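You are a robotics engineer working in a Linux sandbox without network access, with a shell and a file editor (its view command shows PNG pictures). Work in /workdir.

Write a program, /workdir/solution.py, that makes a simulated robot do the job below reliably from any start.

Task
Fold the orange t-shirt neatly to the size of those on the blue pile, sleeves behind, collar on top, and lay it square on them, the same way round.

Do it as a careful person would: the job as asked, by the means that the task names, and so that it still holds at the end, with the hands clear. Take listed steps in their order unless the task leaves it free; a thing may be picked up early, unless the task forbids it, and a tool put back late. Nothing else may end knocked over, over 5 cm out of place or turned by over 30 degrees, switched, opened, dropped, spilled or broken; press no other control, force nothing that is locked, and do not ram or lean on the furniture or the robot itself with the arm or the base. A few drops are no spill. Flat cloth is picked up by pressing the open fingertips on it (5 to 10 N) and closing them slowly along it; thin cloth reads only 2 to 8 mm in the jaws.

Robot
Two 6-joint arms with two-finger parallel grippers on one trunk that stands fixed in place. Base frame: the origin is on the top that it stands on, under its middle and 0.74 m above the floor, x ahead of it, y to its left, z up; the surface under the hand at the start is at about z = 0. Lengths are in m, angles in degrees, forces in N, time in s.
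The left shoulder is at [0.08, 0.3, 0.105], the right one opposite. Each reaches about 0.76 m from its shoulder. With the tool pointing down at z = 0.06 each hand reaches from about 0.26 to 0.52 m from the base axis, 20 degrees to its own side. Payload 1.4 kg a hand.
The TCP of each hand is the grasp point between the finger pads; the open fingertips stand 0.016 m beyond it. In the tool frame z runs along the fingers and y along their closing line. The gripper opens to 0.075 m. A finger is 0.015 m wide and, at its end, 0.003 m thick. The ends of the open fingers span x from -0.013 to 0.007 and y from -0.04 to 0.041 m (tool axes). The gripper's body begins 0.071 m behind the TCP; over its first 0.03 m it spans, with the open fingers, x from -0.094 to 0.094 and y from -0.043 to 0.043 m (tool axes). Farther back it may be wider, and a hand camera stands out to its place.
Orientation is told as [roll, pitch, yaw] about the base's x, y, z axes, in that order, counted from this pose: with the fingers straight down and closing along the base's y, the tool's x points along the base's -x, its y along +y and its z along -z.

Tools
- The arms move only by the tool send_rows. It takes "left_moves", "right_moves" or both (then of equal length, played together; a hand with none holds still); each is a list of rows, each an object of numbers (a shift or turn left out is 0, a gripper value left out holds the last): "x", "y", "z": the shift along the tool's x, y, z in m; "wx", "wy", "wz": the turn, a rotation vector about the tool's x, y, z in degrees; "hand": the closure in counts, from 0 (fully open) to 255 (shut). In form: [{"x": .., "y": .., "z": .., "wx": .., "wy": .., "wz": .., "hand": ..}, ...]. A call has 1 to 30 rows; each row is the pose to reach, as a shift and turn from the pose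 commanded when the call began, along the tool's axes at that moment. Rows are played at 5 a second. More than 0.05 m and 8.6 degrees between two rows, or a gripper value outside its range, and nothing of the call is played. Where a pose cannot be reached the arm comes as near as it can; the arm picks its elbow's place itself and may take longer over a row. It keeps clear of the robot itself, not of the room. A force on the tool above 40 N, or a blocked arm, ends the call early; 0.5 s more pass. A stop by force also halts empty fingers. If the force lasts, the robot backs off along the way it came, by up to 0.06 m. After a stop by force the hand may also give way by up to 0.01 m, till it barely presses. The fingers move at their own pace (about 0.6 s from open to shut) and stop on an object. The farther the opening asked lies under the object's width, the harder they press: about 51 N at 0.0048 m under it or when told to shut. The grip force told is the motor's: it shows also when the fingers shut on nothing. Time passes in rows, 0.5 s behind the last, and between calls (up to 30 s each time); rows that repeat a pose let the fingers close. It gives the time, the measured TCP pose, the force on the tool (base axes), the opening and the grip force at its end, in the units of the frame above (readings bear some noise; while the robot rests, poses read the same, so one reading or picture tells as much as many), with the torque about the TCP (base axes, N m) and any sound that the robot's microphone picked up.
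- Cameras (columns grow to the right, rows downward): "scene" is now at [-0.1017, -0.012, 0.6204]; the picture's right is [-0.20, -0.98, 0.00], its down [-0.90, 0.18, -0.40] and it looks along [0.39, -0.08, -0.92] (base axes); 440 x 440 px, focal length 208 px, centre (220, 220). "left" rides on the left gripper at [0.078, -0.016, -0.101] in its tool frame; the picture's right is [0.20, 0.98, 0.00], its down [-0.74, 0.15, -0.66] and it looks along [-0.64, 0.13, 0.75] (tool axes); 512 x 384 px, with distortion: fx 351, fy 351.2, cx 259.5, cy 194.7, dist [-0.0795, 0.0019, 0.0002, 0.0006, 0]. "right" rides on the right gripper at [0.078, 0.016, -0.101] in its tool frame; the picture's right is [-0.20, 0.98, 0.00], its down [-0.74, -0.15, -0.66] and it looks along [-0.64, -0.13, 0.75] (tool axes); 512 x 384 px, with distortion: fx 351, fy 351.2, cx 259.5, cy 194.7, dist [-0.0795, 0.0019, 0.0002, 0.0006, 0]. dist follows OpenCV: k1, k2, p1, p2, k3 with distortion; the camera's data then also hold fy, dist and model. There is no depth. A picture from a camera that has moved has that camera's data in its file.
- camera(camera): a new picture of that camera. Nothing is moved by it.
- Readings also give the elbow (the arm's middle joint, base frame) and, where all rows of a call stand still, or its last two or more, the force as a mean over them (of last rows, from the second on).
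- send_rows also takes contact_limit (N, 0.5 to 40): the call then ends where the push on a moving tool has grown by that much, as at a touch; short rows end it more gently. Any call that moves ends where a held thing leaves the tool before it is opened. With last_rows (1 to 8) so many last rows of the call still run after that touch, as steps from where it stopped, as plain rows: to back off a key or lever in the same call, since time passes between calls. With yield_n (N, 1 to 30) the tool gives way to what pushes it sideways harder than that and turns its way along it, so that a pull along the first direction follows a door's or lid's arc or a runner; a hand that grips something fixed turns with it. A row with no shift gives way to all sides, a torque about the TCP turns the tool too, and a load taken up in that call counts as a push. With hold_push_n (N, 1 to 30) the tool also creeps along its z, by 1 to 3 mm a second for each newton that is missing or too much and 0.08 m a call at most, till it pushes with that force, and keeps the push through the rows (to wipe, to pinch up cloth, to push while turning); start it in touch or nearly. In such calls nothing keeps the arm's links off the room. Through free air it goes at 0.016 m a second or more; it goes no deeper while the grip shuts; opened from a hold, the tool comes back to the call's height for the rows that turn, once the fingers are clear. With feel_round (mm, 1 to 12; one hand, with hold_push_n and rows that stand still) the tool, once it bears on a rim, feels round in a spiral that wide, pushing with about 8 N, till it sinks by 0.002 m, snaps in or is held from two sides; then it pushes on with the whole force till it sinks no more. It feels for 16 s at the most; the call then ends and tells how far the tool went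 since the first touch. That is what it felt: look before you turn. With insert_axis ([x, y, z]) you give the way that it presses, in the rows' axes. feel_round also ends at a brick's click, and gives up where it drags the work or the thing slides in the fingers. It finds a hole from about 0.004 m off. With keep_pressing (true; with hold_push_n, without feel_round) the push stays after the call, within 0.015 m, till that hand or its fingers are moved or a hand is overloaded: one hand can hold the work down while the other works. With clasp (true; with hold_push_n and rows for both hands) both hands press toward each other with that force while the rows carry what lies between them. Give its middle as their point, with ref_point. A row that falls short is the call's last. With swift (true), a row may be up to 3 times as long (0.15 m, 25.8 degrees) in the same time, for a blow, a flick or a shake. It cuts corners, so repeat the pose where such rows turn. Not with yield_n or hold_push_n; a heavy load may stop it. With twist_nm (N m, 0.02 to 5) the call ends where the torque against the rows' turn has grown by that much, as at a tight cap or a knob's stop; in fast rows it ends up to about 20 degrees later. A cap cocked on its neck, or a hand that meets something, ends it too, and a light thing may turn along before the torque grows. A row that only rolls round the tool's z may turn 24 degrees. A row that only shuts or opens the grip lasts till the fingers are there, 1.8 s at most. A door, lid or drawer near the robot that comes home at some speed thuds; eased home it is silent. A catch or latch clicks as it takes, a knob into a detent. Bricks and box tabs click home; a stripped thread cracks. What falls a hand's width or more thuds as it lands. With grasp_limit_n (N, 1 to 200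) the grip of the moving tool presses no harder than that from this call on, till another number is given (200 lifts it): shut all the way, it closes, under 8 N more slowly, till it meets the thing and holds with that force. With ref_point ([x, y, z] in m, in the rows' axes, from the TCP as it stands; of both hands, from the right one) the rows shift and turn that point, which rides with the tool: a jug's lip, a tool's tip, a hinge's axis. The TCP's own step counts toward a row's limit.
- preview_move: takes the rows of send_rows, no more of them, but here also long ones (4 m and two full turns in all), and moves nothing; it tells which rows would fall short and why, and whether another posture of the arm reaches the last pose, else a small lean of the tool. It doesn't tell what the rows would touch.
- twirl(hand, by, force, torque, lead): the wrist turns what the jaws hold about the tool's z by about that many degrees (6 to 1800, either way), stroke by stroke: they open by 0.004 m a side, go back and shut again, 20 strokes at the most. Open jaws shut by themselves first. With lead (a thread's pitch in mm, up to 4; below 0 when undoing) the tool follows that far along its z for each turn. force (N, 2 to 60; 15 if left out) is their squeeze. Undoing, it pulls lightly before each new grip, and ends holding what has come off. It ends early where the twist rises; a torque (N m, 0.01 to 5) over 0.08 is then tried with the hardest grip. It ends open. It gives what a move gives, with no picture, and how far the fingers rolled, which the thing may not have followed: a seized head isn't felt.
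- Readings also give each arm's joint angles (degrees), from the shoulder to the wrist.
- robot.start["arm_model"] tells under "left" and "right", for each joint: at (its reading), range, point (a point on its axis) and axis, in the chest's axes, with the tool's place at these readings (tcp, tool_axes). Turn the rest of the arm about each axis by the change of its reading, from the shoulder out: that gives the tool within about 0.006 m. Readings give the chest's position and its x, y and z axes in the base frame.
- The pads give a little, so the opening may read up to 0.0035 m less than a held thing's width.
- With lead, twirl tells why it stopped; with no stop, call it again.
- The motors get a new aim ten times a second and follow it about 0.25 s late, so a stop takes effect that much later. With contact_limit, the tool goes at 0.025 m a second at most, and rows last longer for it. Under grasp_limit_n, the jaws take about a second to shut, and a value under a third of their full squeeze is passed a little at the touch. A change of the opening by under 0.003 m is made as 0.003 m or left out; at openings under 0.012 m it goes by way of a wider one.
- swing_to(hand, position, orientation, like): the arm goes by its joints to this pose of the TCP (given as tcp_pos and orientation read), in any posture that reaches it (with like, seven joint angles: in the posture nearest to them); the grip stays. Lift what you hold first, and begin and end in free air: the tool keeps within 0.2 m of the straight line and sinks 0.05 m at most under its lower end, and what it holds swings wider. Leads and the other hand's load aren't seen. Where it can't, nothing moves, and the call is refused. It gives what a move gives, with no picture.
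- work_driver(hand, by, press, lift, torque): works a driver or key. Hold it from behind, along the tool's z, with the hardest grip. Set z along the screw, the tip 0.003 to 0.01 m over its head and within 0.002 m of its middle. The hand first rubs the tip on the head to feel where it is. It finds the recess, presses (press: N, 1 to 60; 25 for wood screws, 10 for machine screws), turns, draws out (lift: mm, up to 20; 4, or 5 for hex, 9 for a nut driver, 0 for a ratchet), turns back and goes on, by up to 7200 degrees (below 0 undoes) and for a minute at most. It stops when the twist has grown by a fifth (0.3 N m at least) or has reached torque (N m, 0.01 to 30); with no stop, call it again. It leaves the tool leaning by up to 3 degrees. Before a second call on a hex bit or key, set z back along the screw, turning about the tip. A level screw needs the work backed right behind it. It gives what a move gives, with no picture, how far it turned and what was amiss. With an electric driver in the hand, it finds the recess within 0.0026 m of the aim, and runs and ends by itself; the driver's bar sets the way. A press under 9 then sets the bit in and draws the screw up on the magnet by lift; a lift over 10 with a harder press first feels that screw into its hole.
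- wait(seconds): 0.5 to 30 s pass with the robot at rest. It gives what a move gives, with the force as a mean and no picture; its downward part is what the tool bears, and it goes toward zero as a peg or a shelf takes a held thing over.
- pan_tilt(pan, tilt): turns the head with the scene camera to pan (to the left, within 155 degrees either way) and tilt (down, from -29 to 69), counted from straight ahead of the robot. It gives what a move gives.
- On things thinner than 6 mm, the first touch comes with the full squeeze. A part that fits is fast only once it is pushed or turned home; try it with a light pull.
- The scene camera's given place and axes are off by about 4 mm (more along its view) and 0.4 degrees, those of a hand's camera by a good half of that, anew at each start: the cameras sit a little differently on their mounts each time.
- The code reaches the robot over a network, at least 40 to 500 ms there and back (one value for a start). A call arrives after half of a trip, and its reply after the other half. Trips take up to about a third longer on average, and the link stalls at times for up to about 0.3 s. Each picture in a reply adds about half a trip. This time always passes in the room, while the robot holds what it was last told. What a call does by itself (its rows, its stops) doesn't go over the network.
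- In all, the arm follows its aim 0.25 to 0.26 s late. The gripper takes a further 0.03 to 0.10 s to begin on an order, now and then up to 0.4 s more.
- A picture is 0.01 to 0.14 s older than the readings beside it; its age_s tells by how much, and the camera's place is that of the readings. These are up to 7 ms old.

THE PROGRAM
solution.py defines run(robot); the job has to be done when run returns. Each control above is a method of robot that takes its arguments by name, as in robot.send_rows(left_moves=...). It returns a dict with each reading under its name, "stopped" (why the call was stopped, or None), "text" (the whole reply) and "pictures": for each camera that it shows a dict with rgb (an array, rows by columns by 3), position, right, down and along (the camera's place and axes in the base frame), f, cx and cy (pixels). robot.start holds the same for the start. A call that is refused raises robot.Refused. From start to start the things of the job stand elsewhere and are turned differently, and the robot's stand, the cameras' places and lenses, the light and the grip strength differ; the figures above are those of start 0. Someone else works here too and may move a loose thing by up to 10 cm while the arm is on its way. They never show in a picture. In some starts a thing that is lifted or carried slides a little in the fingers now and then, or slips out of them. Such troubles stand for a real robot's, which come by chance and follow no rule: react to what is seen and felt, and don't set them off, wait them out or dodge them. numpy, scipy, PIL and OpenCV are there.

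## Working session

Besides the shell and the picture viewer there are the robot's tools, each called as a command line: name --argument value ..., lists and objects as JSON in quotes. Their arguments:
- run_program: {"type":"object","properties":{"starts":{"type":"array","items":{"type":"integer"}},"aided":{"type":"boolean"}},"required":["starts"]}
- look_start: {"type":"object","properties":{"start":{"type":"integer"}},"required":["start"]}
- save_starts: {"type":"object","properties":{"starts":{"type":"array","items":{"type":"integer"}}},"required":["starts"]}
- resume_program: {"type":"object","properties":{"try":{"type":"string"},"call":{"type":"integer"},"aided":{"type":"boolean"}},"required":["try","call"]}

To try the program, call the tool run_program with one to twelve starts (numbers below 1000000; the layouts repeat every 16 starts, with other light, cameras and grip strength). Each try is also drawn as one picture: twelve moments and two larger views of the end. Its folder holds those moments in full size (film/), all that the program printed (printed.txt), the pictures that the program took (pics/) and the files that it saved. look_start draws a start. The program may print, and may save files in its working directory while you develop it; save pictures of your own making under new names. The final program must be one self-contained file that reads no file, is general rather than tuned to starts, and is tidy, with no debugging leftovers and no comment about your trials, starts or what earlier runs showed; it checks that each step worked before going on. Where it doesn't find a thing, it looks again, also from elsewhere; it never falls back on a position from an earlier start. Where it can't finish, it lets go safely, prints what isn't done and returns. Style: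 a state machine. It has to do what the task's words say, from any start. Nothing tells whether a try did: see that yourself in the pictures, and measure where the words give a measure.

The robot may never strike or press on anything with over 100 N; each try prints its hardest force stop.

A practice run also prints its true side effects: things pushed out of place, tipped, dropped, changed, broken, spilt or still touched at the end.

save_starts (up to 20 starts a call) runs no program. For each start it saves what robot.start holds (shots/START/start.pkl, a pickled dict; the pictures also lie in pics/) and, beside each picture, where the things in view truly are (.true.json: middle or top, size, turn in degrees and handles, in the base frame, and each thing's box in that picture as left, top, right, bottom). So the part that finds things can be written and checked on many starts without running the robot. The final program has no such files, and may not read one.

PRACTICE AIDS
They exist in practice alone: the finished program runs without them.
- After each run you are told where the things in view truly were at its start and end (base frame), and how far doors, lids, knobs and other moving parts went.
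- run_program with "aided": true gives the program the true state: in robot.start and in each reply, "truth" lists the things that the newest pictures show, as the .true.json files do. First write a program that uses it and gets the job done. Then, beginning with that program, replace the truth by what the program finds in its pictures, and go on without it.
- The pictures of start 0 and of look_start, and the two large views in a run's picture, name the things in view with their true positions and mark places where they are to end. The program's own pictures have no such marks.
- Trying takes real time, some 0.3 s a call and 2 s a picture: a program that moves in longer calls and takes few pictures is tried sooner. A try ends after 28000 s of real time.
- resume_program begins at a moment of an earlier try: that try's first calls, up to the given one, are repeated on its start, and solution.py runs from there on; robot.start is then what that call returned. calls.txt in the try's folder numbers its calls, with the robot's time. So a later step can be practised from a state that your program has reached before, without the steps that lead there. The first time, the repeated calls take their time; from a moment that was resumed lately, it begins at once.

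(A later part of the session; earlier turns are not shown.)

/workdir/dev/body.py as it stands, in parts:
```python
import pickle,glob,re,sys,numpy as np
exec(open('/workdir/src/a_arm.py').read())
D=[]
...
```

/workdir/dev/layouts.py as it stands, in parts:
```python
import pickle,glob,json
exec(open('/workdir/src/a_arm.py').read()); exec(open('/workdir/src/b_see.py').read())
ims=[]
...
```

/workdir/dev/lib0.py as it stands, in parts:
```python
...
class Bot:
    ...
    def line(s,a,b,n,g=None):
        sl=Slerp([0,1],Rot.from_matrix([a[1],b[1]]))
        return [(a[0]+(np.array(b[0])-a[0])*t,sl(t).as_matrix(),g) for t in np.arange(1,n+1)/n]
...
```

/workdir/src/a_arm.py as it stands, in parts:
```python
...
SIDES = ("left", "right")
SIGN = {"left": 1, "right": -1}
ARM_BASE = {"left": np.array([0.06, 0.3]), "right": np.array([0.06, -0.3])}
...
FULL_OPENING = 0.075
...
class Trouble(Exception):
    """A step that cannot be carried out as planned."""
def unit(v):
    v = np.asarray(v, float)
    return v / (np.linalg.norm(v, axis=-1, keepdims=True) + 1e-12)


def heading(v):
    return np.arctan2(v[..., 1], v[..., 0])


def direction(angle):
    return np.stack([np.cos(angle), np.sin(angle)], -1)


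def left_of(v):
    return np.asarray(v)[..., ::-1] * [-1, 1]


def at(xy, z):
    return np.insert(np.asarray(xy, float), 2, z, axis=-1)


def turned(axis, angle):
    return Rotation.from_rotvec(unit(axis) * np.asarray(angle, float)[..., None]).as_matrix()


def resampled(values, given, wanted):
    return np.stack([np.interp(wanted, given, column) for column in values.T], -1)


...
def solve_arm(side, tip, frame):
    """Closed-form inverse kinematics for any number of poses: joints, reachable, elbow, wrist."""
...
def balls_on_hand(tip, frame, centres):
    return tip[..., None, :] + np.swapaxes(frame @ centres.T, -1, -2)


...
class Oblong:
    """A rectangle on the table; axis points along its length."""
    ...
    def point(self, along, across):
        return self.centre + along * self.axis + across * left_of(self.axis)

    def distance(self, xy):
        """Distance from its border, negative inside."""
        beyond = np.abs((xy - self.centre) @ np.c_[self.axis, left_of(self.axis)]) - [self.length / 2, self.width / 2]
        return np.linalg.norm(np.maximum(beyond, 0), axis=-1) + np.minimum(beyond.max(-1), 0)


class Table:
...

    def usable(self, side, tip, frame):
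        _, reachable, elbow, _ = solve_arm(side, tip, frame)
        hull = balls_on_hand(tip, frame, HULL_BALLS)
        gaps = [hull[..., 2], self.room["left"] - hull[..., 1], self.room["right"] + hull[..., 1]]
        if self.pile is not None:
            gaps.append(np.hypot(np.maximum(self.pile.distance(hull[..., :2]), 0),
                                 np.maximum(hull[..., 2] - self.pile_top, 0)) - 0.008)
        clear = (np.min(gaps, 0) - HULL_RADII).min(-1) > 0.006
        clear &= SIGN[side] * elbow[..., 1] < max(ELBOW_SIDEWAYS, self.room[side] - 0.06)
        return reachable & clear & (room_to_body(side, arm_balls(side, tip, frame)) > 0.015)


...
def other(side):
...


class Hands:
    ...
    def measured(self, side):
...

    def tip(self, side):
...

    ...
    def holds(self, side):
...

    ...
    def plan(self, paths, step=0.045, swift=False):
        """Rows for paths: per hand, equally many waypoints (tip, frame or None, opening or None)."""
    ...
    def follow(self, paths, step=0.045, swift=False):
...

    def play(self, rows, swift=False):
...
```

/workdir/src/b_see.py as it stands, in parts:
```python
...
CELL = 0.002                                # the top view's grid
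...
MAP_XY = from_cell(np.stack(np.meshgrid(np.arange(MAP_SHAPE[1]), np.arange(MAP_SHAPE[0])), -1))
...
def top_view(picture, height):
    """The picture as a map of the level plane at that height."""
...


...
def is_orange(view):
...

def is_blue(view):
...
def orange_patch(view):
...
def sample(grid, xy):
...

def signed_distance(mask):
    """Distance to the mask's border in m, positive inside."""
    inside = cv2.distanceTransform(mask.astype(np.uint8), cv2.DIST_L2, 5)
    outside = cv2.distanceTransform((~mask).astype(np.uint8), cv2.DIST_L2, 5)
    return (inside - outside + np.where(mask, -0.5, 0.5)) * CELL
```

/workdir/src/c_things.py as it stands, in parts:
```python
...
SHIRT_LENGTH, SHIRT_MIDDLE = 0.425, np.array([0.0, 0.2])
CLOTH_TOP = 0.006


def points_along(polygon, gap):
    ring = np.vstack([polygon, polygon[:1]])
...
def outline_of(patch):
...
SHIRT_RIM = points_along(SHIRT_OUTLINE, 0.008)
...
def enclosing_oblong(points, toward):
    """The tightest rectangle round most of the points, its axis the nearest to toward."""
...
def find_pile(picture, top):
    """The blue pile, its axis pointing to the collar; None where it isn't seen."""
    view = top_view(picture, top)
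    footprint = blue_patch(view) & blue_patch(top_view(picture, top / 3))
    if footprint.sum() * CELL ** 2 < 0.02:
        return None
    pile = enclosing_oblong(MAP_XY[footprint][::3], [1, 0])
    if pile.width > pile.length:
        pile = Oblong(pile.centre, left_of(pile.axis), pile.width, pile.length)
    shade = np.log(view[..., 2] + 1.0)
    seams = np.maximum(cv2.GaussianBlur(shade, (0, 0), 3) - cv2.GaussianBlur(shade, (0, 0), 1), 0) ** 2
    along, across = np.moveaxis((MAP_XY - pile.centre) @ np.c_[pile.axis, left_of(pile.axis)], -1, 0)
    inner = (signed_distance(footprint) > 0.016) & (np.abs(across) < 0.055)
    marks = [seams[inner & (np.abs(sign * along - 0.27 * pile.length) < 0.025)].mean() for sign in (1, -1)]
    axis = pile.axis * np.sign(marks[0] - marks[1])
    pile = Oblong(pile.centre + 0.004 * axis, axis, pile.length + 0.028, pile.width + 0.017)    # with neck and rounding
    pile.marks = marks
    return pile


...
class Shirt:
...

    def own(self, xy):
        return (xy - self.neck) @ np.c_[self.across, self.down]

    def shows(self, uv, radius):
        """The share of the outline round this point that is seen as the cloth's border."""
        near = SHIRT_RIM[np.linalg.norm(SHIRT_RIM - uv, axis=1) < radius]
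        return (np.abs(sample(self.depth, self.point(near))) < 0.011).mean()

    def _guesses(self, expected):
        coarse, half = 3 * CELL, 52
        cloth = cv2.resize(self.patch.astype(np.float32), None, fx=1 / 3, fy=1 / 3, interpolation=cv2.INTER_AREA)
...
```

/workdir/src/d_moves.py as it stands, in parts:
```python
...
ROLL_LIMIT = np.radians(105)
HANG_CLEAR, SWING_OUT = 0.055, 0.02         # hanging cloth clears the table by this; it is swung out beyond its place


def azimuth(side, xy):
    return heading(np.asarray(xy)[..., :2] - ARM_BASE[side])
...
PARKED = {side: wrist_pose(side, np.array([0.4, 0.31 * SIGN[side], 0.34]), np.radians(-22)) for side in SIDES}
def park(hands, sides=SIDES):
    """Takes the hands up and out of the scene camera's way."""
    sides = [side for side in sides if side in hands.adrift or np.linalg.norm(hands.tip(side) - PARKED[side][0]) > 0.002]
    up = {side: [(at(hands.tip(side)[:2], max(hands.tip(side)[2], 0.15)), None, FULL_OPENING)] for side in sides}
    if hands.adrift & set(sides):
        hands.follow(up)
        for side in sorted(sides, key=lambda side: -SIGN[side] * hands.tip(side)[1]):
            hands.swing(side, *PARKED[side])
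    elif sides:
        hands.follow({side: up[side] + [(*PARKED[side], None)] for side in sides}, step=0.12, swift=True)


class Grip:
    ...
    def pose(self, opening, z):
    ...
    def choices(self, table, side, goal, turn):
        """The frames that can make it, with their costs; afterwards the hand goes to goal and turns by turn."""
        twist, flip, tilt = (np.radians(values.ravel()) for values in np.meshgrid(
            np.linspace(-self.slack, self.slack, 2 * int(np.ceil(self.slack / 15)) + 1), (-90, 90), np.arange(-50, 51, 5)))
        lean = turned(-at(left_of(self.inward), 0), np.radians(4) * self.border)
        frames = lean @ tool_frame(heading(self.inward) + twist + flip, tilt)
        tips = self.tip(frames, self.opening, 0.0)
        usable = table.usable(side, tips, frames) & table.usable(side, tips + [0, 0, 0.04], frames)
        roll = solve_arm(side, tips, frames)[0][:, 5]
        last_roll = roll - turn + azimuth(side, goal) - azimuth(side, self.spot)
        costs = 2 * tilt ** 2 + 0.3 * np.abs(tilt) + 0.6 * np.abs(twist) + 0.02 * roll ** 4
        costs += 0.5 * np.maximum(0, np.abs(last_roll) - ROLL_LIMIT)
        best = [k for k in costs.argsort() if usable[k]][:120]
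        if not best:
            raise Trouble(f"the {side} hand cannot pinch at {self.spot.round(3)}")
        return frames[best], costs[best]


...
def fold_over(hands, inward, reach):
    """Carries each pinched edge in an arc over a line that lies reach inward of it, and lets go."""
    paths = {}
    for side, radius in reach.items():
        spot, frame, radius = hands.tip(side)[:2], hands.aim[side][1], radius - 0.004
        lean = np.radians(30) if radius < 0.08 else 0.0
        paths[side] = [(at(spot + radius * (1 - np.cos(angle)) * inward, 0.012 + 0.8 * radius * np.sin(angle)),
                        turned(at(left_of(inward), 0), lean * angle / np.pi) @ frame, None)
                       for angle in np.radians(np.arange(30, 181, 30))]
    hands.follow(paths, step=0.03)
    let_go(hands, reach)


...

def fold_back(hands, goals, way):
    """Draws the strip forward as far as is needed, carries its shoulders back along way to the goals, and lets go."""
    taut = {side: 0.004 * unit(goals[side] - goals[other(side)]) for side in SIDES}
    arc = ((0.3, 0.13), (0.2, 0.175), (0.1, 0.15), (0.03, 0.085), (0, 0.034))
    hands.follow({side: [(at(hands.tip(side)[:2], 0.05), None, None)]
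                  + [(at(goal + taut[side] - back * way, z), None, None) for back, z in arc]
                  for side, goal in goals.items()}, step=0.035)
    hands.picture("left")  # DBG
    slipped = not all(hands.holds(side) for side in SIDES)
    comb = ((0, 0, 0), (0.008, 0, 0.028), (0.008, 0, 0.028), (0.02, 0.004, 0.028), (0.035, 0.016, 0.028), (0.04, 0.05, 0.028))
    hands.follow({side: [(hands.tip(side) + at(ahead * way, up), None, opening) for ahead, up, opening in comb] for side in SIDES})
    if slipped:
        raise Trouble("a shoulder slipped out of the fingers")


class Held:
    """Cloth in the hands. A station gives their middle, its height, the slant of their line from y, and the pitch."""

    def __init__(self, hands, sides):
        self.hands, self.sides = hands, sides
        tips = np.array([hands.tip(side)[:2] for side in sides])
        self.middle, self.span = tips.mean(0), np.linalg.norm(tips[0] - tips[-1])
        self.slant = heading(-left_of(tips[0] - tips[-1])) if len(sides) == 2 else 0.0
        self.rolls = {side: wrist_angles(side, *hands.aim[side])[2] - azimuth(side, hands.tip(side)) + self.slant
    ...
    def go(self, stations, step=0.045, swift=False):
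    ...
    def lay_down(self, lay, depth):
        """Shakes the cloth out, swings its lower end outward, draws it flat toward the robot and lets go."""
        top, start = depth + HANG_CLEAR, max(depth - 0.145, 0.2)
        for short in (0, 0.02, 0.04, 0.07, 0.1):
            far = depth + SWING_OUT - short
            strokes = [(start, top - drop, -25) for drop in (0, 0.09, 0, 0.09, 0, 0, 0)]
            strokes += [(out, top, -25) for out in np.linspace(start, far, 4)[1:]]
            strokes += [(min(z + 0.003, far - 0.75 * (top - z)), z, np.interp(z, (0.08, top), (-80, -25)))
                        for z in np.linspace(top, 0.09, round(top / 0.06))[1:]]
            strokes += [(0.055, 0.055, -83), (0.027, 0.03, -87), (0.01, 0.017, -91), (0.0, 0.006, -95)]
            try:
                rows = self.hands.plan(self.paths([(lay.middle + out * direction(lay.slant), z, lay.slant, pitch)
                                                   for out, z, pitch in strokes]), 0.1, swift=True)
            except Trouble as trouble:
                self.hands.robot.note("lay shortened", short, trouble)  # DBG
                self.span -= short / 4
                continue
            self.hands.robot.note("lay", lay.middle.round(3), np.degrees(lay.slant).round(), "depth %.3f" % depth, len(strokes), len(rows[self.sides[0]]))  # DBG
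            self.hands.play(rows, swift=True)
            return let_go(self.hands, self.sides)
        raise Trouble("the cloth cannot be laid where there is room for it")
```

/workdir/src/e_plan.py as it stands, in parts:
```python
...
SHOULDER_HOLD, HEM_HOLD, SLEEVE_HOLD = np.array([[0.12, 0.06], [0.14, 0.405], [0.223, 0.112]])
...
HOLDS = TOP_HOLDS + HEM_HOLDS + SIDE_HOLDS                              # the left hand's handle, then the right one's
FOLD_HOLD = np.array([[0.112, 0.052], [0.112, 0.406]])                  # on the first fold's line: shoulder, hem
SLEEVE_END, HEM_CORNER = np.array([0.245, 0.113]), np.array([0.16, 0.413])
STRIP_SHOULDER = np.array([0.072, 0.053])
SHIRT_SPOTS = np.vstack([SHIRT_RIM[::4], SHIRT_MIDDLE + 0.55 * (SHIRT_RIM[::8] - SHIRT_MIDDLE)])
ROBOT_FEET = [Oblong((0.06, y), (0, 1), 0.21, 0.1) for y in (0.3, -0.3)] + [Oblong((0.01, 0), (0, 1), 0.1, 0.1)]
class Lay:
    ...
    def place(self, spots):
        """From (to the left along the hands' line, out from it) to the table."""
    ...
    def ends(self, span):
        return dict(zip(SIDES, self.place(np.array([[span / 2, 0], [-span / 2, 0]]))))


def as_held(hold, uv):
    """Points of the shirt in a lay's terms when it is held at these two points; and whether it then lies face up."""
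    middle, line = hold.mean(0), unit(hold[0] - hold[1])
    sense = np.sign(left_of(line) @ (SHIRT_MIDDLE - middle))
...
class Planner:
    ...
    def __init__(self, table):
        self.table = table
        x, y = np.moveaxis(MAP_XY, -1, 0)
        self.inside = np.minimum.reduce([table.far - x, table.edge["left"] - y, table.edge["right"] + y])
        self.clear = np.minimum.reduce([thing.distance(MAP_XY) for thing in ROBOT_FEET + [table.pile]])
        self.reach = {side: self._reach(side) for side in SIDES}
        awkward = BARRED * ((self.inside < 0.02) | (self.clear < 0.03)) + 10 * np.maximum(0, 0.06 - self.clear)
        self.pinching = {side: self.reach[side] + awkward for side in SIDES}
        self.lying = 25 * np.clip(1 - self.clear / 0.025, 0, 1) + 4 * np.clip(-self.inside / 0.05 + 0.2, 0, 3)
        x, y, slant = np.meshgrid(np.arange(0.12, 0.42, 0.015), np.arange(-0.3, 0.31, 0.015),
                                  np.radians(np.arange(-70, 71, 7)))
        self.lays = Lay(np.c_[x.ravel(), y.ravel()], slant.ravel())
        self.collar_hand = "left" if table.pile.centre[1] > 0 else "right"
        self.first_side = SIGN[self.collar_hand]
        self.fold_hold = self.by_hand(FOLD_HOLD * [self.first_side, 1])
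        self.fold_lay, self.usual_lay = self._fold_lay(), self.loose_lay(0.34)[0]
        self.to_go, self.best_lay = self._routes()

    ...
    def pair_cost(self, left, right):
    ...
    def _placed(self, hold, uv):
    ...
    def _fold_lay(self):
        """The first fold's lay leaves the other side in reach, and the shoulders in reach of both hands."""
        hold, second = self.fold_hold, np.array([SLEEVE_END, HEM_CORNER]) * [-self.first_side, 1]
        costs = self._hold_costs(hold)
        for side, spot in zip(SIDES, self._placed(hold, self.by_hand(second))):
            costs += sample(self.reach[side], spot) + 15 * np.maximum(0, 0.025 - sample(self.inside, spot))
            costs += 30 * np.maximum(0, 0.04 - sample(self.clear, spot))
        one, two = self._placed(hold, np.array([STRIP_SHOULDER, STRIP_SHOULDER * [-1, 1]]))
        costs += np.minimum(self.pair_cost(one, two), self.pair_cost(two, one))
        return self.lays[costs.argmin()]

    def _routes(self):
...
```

```bash
cd /workdir; cp -r src src_068; python3 - <<'E'
import re
def sub(f,a,b,n=1):
    s=open(f).read(); assert s.count(a)>=1,(f,a); open(f,'w').write(s.replace(a,b,n))
A,B,C,D,P,J=['/workdir/src/'+x for x in ('a_arm.py','b_see.py','c_things.py','d_moves.py','e_plan.py','f_job.py')]
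# ---- arms
sub(A,'''def resampled(values''','''def nearest_turn(angle, to):
    return to + (angle - to + np.pi) % (2 * np.pi) - np.pi


def resampled(values''')
sub(A,'''    def distance(self, xy):
        """Distance from its border, negative inside."""
        beyond = np.abs((xy - self.centre) @ np.c_[self.axis, left_of(self.axis)]) - [self.length / 2, self.width / 2]
''','''    def own(self, xy):
        return (xy - self.centre) @ np.c_[self.axis, left_of(self.axis)]

    def moved(self, centre, axis):
        return Oblong(centre, axis, self.length, self.width)

    def distance(self, xy):
        """Distance from its border, negative inside."""
        beyond = np.abs(self.own(xy)) - [self.length / 2, self.width / 2]
''')
sub(A,'''    def usable(self, side, tip, frame):''','''    def floor(self, xy):
        return self.pile_top * (self.pile.distance(xy) < 0)

    def usable(self, side, tip, frame):''')
# ---- seeing
sub(B,'''def signed_distance(mask):''','''def is_dark(view):
    """Dark as the grippers are, and the floor."""
    near = (np.abs(MAP_XY - [0.27, 0]) < [0.17, 0.35]).all(-1)
    return view.max(-1) < 0.5 * np.percentile(view[near, 1], 70)


def matched(body, spots, signs, evidence, reach, turn, reluctance):
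    """The body, shifted and turned so that its spots (in its own axes) agree best with a map of evidence."""
    evidence, best = cv2.GaussianBlur(evidence.astype(np.float32), (0, 0), 1.5), np.zeros(3)
    for scale, steps in ((1, 21), (0.2, 15)):
        shifts, turns = np.linspace(-1, 1, steps) * reach * scale, np.linspace(-1, 1, 9) * turn * scale
        changes = best + np.stack(np.meshgrid(shifts, shifts, turns), -1).reshape(-1, 3)
        axes = direction(heading(body.axis) + changes[:, 2:])
        places = body.centre + changes[:, None, :2] + spots[:, :1] * axes + spots[:, 1:] * left_of(axes)
        scores = (sample(evidence, places) * signs).mean(-1) - reluctance * np.linalg.norm(changes * [1, 1, 0.08], axis=1)
        best = changes[scores.argmax()]
    return body.moved(body.centre + best[:2], direction(heading(body.axis) + best[2]))


def signed_distance(mask):''')
# ---- things
sub(C,'''    along, across = np.moveaxis((MAP_XY - pile.centre) @ np.c_[pile.axis, left_of(pile.axis)], -1, 0)
''','''    along, across = np.moveaxis(pile.own(MAP_XY), -1, 0)
''')
sub(C,'''    pile = Oblong(pile.centre + 0.004 * axis, axis, pile.length + 0.028, pile.width + 0.017)    # with neck and rounding
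    pile.marks = marks
    return pile
''','''    return Oblong(pile.centre + 0.004 * axis, axis, pile.length + PILE_RIM[0], pile.width + PILE_RIM[1])


def track_pile(picture, pile, top):
    """The pile where the blue that shows now puts it; cloth or a hand may hide any part of it."""
    view = top_view(picture, top)
    blue = is_blue(view) & is_blue(top_view(picture, top / 3))
    bare = ~(is_blue(view) | is_orange(view) | is_dark(view))
    spots = np.stack(np.meshgrid(*[np.linspace(-0.475, 0.475, 20)] * 2), -1).reshape(-1, 2)
    spots = spots * ([pile.length, pile.width] - PILE_RIM) - [0.004, 0]
    return matched(pile, spots, 1, blue - 0.5 * bare, 0.12, np.radians(32), 1.5)
''')
sub(C,'''CLOTH_TOP = 0.006
''','''CLOTH_TOP = 0.006
PACKET_LEVELS = np.array([0.008, 0.02])     # the folded shirt's edges lie between these heights
PILE_RIM = np.array([0.028, 0.017])         # what the neck and the rounded edges add to the pile's length and width
''')
sub(C,'''    def shows(self, uv, radius):
        """The share of the outline round this point that is seen as the cloth's border."""
        near = SHIRT_RIM[np.linalg.norm(SHIRT_RIM - uv, axis=1) < radius]
        return (np.abs(sample(self.depth, self.point(near))) < 0.011).mean()
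''','''    def shows(self, uv, radius, within=0.011):
        """The share of the outline round this point that is seen as the cloth's border."""
        near = SHIRT_RIM[np.linalg.norm(SHIRT_RIM - uv, axis=1) < radius]
        return (np.abs(sample(self.depth, self.point(near))) < within).mean()
''')
open(C,'a').write('''

def orange_between(picture, levels):
    return np.logical_and.reduce([orange_patch(top_view(picture, level)) for level in levels])


class Folded(Oblong):
    """The folded shirt as the scene camera sees it, its axis the nearest to toward."""

    def __init__(self, picture, levels, toward):
        self.patch = orange_between(picture, levels)
        if self.patch.sum() * CELL ** 2 < 0.005:
            raise Trouble("the shirt is not to be seen")
        box = enclosing_oblong(MAP_XY[self.patch][::3], toward)
        super().__init__(box.centre, box.axis, box.length, box.width)
        self.fill = self.patch.sum() * CELL ** 2 / (self.length * self.width)
        self.overhang = self.distance(outline_of(self.patch)).max()

    def neat(self, lengths, widths):
        return (lengths[0] < self.length < lengths[1] and widths[0] < self.width < widths[1]
                and self.fill > 0.92 and self.overhang < 0.018)

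    def found_again(self, picture, floor, guess, share):
        """Where it lies now, told by the outline of this share of it, from its rear end on."""
        cells = MAP_XY[::3, ::3]
        rim = (np.abs(signed_distance(self.patch)[::3, ::3]) < 0.024) & (self.own(cells)[..., 0] < (share - 0.5) * self.length)
        evidence = np.where(orange_between(picture, floor + PACKET_LEVELS), 1,
                            is_dark(top_view(picture, floor + PACKET_LEVELS.mean())) - 1)
        return matched(self.moved(guess.centre, guess.axis), self.own(cells[rim]), 2.0 * self.patch[::3, ::3][rim] - 1,
                       evidence, 0.06, np.radians(24), 0.3)
''')
# ---- moves
sub(D,'''    up = {side: [(at(hands.tip(side)[:2], max(hands.tip(side)[2], 0.15)), None, FULL_OPENING)] for side in sides}
    if hands.adrift & set(sides):
        hands.follow(up)
        for side in sorted(sides, key=lambda side: -SIGN[side] * hands.tip(side)[1]):
            hands.swing(side, *PARKED[side])
    elif sides:
        hands.follow({side: up[side] + [(*PARKED[side], None)] for side in sides}, step=0.12, swift=True)
''','''    up = {side: [(at(hands.tip(side)[:2], max(hands.tip(side)[2], 0.15)), None, FULL_OPENING)] for side in sides}
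    if hands.adrift & set(sides):
        hands.follow(up)
    elif sides:
        hands.follow({side: up[side] + [(*PARKED[side], None)] for side in sides}, step=0.12, swift=True)
    for side in sorted(sides, key=lambda side: -SIGN[side] * hands.tip(side)[1]):
        if side in hands.adrift or np.linalg.norm(hands.measured(side)[0] - PARKED[side][0]) > 0.025:
            hands.swing(side, *PARKED[side])
''')
sub(D,'''        """The frames that can make it, with their costs; afterwards the hand goes to goal and turns by turn."""''',
 '''        """The frames that can make it, with their costs; later the hand is to come to each goal, turned by its turn."""''')
sub(D,'''        roll = solve_arm(side, tips, frames)[0][:, 5]
        last_roll = roll - turn + azimuth(side, goal) - azimuth(side, self.spot)
        costs = 2 * tilt ** 2 + 0.3 * np.abs(tilt) + 0.6 * np.abs(twist) + 0.02 * roll ** 4
        costs += 0.5 * np.maximum(0, np.abs(last_roll) - ROLL_LIMIT)
''','''        fingers = balls_on_hand(tips, frames, np.array([[0, sign * (self.opening / 2 + out), -up] for sign in (-1, 1)
                                                        for out, up in ((0, 0), (0.01, table.pile_top))]))
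        usable &= (table.pile.distance(fingers[..., :2]).min(-1) > 0.014) | (self.floor >= table.pile_top)
        roll = solve_arm(side, tips, frames)[0][:, 5]
        later_rolls = roll[:, None] - turn + azimuth(side, goal) - azimuth(side, self.spot)
        excess = np.maximum(0, np.abs(later_rolls).max(-1) - ROLL_LIMIT)
        costs = 2 * tilt ** 2 + 0.3 * np.abs(tilt) + 0.6 * np.abs(twist) + 0.02 * roll ** 4 + 0.4 * excess + 0.5 * excess ** 2
''')
sub(D,'''    """Carries each pinched edge in an arc over a line that lies reach inward of it, and lets go."""''','''    """Carries each pinched edge in an arc over a line that lies reach inward of it."""''')
sub(D,'''    hands.follow(paths, step=0.03)
    let_go(hands, reach)
''','''    hands.follow(paths, step=0.03)
''')
s=open(D).read(); a=s.index('def fold_back('); b=s.index('class Held:')
s=s[:a]+'''def cross_paths(starts, advance, goals):
    """The shoulders' way in the cross fold: up and forward, which draws the strip along, then back over it."""
    paths = {}
    for side, goal in goals.items():
        first, taut = starts[side] + advance, 0.005 * unit(goal - goals[other(side)])
        paths[side] = [(at(starts[side], 0.05), None, None)] + [
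            (at(goal + taut + back / CROSS_TRAVEL * (first - goal), z), None, None) for back, z in CROSS_ARC]
    return paths


def stroke(hands, side, grip, end):
    """Feels for the cloth's top with the open fingers and brushes along just above it."""
    hands.follow({side: [grip.pose(grip.opening, z) for z in (0.12, 0.05)]}, step=0.12, swift=True)
    hands.follow({side: [grip.pose(grip.opening, z) for z in (0.03, 0.015, 0.004, 0.004)]})
    level = hands.measured(side)[0][2] + 0.008
    hands.follow({side: [(at(spot, level + up), None, None)
                         for spot, up in ((grip.spot, 0.003), (grip.spot, 0), (end, 0), (end, 0.035))]}, step=0.02)


'''+s[b:]
s=s.replace('''            self.hands.play(rows, swift=True)
            return let_go(self.hands, self.sides)
''','''            return self.hands.play(rows, swift=True)
''').replace("draws it flat toward the robot and lets go.","and draws it flat toward the robot.").replace("outward, and draws","outward and draws")
s=s.replace('''HANG_CLEAR, SWING_OUT = 0.055, 0.02         # hanging cloth clears the table by this; it is swung out beyond its place
''','''HANG_CLEAR, SWING_OUT = 0.055, 0.02         # hanging cloth clears the table by this; it is swung out beyond its place
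CROSS_TRAVEL = 0.31                         # from the shoulders' foremost point to their last; it sets the packet's length
CROSS_ARC = ((CROSS_TRAVEL, 0.13), (0.2, 0.175), (0.1, 0.15), (0.03, 0.08), (0, 0.032))     # way still to go, height
''')
open(D,'w').write(s)
# ---- planner
sub(P,'''FOLD_HOLD = np.array([[0.112, 0.052], [0.112, 0.406]])                  # on the first fold's line: shoulder, hem
''','''FOLD_HOLD = np.array([[0.106, 0.05], HEM_HOLD])                         # the shoulder on the first fold's line, and the hem
''')
sub(P,'''STRIP_SHOULDER = np.array([0.072, 0.053])
''','''STRIP_SHOULDER = np.array([0.068, 0.045])
ADVANCES = np.arange(-0.02, 0.23, 0.03)                                 # how far the shoulders may be drawn forward
''')
sub(P,'''        return dict(zip(SIDES, self.place(np.array([[span / 2, 0], [-span / 2, 0]]))))
''','''        return dict(zip(SIDES, self.place(np.array([[span / 2, 0], [-span / 2, 0]]))))

    def way(self, hold, uv):
        """Where a direction on the shirt will point when it is laid down from this hold."""
        return unit(np.subtract(*self.place(as_held(hold, np.array([uv, [0, 0]]))[0])))
''')
sub(P,'''        self.table = table
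        x, y = np.moveaxis(MAP_XY, -1, 0)''','''        self.table, self.pile = table, table.pile
        x, y = np.moveaxis(MAP_XY, -1, 0)''')
sub(P,'''        one, two = self._placed(hold, np.array([STRIP_SHOULDER, STRIP_SHOULDER * [-1, 1]]))
        costs += np.minimum(self.pair_cost(one, two), self.pair_cost(two, one))
        return self.lays[costs.argmin()]
''','''        shoulders = self._placed(hold, np.array([STRIP_SHOULDER, STRIP_SHOULDER * [-1, 1]]))
        axis = unit(np.subtract(*self._placed(hold, np.array([[0, 0], [0, 1]]))))
        costs += np.min([self.crossing_costs(pair, axis) for pair in (shoulders, shoulders[::-1])], (0, 1))
        return self.lays[costs.argmin()]

    def crossing_costs(self, shoulders, axis):
        """For each advance: the cost of the cross fold with the left and the right hand at these shoulders."""
        costs = []
        for advance in ADVANCES:
            goals = shoulders + (advance - CROSS_TRAVEL) * axis
            corners = np.concatenate([goals - 0.04 * axis, goals + 0.18 * axis])
            costs.append(self.pair_cost(*shoulders) + 2 * advance
                         + sum(sample(self.reach[side], goal) for side, goal in zip(SIDES, goals))
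                         + 40 * np.maximum(0, 0.1 - self.pile.distance(corners).min(0))
                         + 40 * np.maximum(0, 0.05 - np.minimum(sample(self.clear, corners), sample(self.inside, corners)).min(0)))
        return np.array(costs)
''')
open('/workdir/src/e_tow.py','w').write('''

# ---------------------------------------------------------------- towing the folded shirt onto the pile

TOW_BITE = 0.04                             # from the closed end to the hand
TOW_BAR = 0.13                              # from the hand back to the tail point, which follows like a trailer's axle
TOW_SHORT = 0.025                           # the tail is first brought to this far before its place
UPRIGHT = [0, 0, 1]


def tail_of(packet):
    return packet.point(packet.length / 2 - TOW_BITE - TOW_BAR, 0)


def tow_ways(table, side, packet, goal):
    """The best few ways to the goal, each as cost, tail points and headings: a swing, a curve, and another swing."""
    lead, trail, first, last = (values.reshape(-1, 1) for values in np.meshgrid(
        np.linspace(0.03, 0.31, 5), np.linspace(0.03, 0.31, 5),
        np.radians(np.arange(-120, 121, 30)), np.radians(np.arange(-100, 101, 10)), indexing="ij"))
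    out, into, t = heading(packet.axis) + first, heading(goal.axis) + last, np.linspace(0, 1, 21)[:, None]
    start, end = tail_of(packet), tail_of(goal)
    knots = [start, start + lead[..., None] * direction(out), end - trail[..., None] * direction(into), end]
    tails = (1 - t) ** 3 * knots[0] + 3 * t * (1 - t) ** 2 * knots[1] + 3 * t ** 2 * (1 - t) * knots[2] + t ** 3 * knots[3]
    ways = heading((1 - t) ** 2 * (knots[1] - knots[0]) + 2 * t * (1 - t) * (knots[2] - knots[1]) + t ** 2 * (knots[3] - knots[2]))
    swing = np.linspace(0, 1, 6)[1:]
    angles = np.unwrap(np.concatenate([out - first * swing[::-1], ways, into - last * swing], 1))
    tails, turns = np.pad(tails, ((0, 0), (5, 5), (0, 0)), mode="edge"), np.abs(np.diff(angles))
    ahead = direction(angles)
    hand = tails + TOW_BAR * ahead
    reach = np.linalg.norm(hand - ARM_BASE[side], axis=-1)
    strain = 20 * np.maximum(0, 0.17 - reach) + 10 * np.maximum(0, reach - 0.47) + 20 * np.maximum(0, 0.14 - hand[..., 0])
    costs = strain.max(1) + strain.mean(1) + 0.25 * turns.sum(1) + (turns[:, 5:-5] ** 2).sum(1)
    costs += 0.3 * last[:, 0] ** 2 + 0.1 * first[:, 0] ** 2
    for sign in (-1, 1):
        edge = (tails + sign * packet.width / 2 * left_of(ahead))[..., None, :]
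        edge = edge + np.linspace(TOW_BAR + TOW_BITE / 2, -0.05, 4)[:, None] * ahead[..., None, :]
        gaps = table.pile.distance(edge)
        inside = np.minimum.reduce([table.far - edge[..., 0], table.edge["left"] - edge[..., 1], table.edge["right"] + edge[..., 1]])
        costs += 20 * np.maximum(0, 0.01 - np.min([foot.distance(edge) for foot in ROBOT_FEET], 0)).max((1, 2))
        costs += 10 * (np.maximum(0, -inside) * (gaps > 0.03))[..., 1:].max((1, 2))
        leading = np.minimum(np.minimum.accumulate(gaps[..., 0], 1), 0.01)      # the raised end has to meet the pile first
        costs += 20 * np.maximum(0, leading - np.maximum(gaps[..., 1:].min(-1), -0.01)).max(1)
    best = [group[costs[group].argmin()] for group in np.arange(len(costs)).reshape(-1, 21).T]
    return sorted(((costs[k], tails[k], angles[k]) for k in best), key=lambda way: way[0])[:4]


class Tow:
    """One hand that holds the packet's closed end raised, so that the rest of it trails flat behind."""

    def __init__(self, hands, side, grip, angle):
        self.hands, self.side, self.grip, self.first, self.angle = hands, side, grip, angle, angle
        self.top = hands.table.pile_top

    def path(self, spots, heights, angles):
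        return [(at(spot, z), turned(UPRIGHT, angle - self.first) @ self.grip.frame, None)
                for spot, z, angle in zip(spots, heights, angles)]

    def along(self, tails, angles):
        """The hand's path for these poses: low over the table, high where the pile is near."""
        spots = tails + TOW_BAR * direction(angles)
        front = [spots + TOW_BITE * direction(angles) + aside * left_of(direction(angles)) for aside in (-0.1, 0, 0.1)]
        gaps = np.minimum.accumulate(self.hands.table.pile.distance(np.array(front)).min(0))
        return self.path(spots, np.interp(gaps, (-0.07, -0.02, 0.04, 0.1), self.top + np.array([0.048, 0.058, 0.058, 0])), angles)

    def draw(self, tails, angles):
        self.hands.follow({self.side: self.along(tails, angles)}, step=0.03)
        self.angle = angles[-1]
        if not self.hands.holds(self.side):
            raise Trouble("the shirt slipped out of the fingers")

    def expected(self, packet):
        """Where the packet should be, going by the hand."""
        axis = direction(self.angle)
        return packet.moved(self.hands.tip(self.side)[:2] - (packet.length / 2 - TOW_BITE) * axis, axis)

    def steer(self, tail, goal, short):
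        """Swings round the tail point, draws it onto the goal's middle line, and swings into that line."""
        hand, final = self.hands.tip(self.side)[:2], nearest_turn(heading(goal.axis), self.angle)
        forward, aside = goal.own(tail_of(goal)) - goal.own(tail)
        now = nearest_turn(heading(hand - tail), self.angle)
        for share in (1, 0.6, 0):
            ahead = max(forward - short, 0.25 * abs(aside))
            way, shift = final + np.arctan2(share * aside, ahead + 1e-6), ahead * goal.axis + share * aside * left_of(goal.axis)
            tails = hand - TOW_BAR * direction(now) + np.repeat([0, 1], (3, 5))[:, None] * shift
            angles = np.r_[np.linspace(now, way, 4)[1:], np.linspace(way, final, 5)]
            try:
                self.hands.plan({self.side: self.along(tails, angles)})
            except Trouble:
                continue
            return self.draw(tails, angles)
        raise Trouble("the shirt cannot be swung into line with the pile")

    def lower(self, shift, z):
        self.hands.follow({self.side: self.path([self.hands.tip(self.side)[:2] + shift], [self.top + z], [self.angle])}, step=0.02)

    def let_go(self):
        """Opens the fingers and sweeps them over the closed end, as far as there is room, to lay it flat."""
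        spot = self.hands.tip(self.side)[:2]
        sweep = ((0, 0.014, 0.03), (0, 0.016, 0.04), (0, 0.02, 0.04), (0.03, 0.02, 0.04), (0.06, 0.018, 0.04), (0.07, 0.07, 0.04))
        for share in (1, 0.6, 0.3, 0):
            try:
                rows = self.hands.plan({self.side: [(at(spot + share * ahead * direction(self.angle), self.top + z), None, opening)
                                                    for ahead, z, opening in sweep]}, step=0.02)
            except Trouble:
                continue
            return self.hands.play(rows)
        raise Trouble("there is no room to let go")
''')
E
ls src
```

```text
a_arm.py
b_see.py
c_things.py
d_moves.py
e_plan.py
e_tow.py
f_job.py
```

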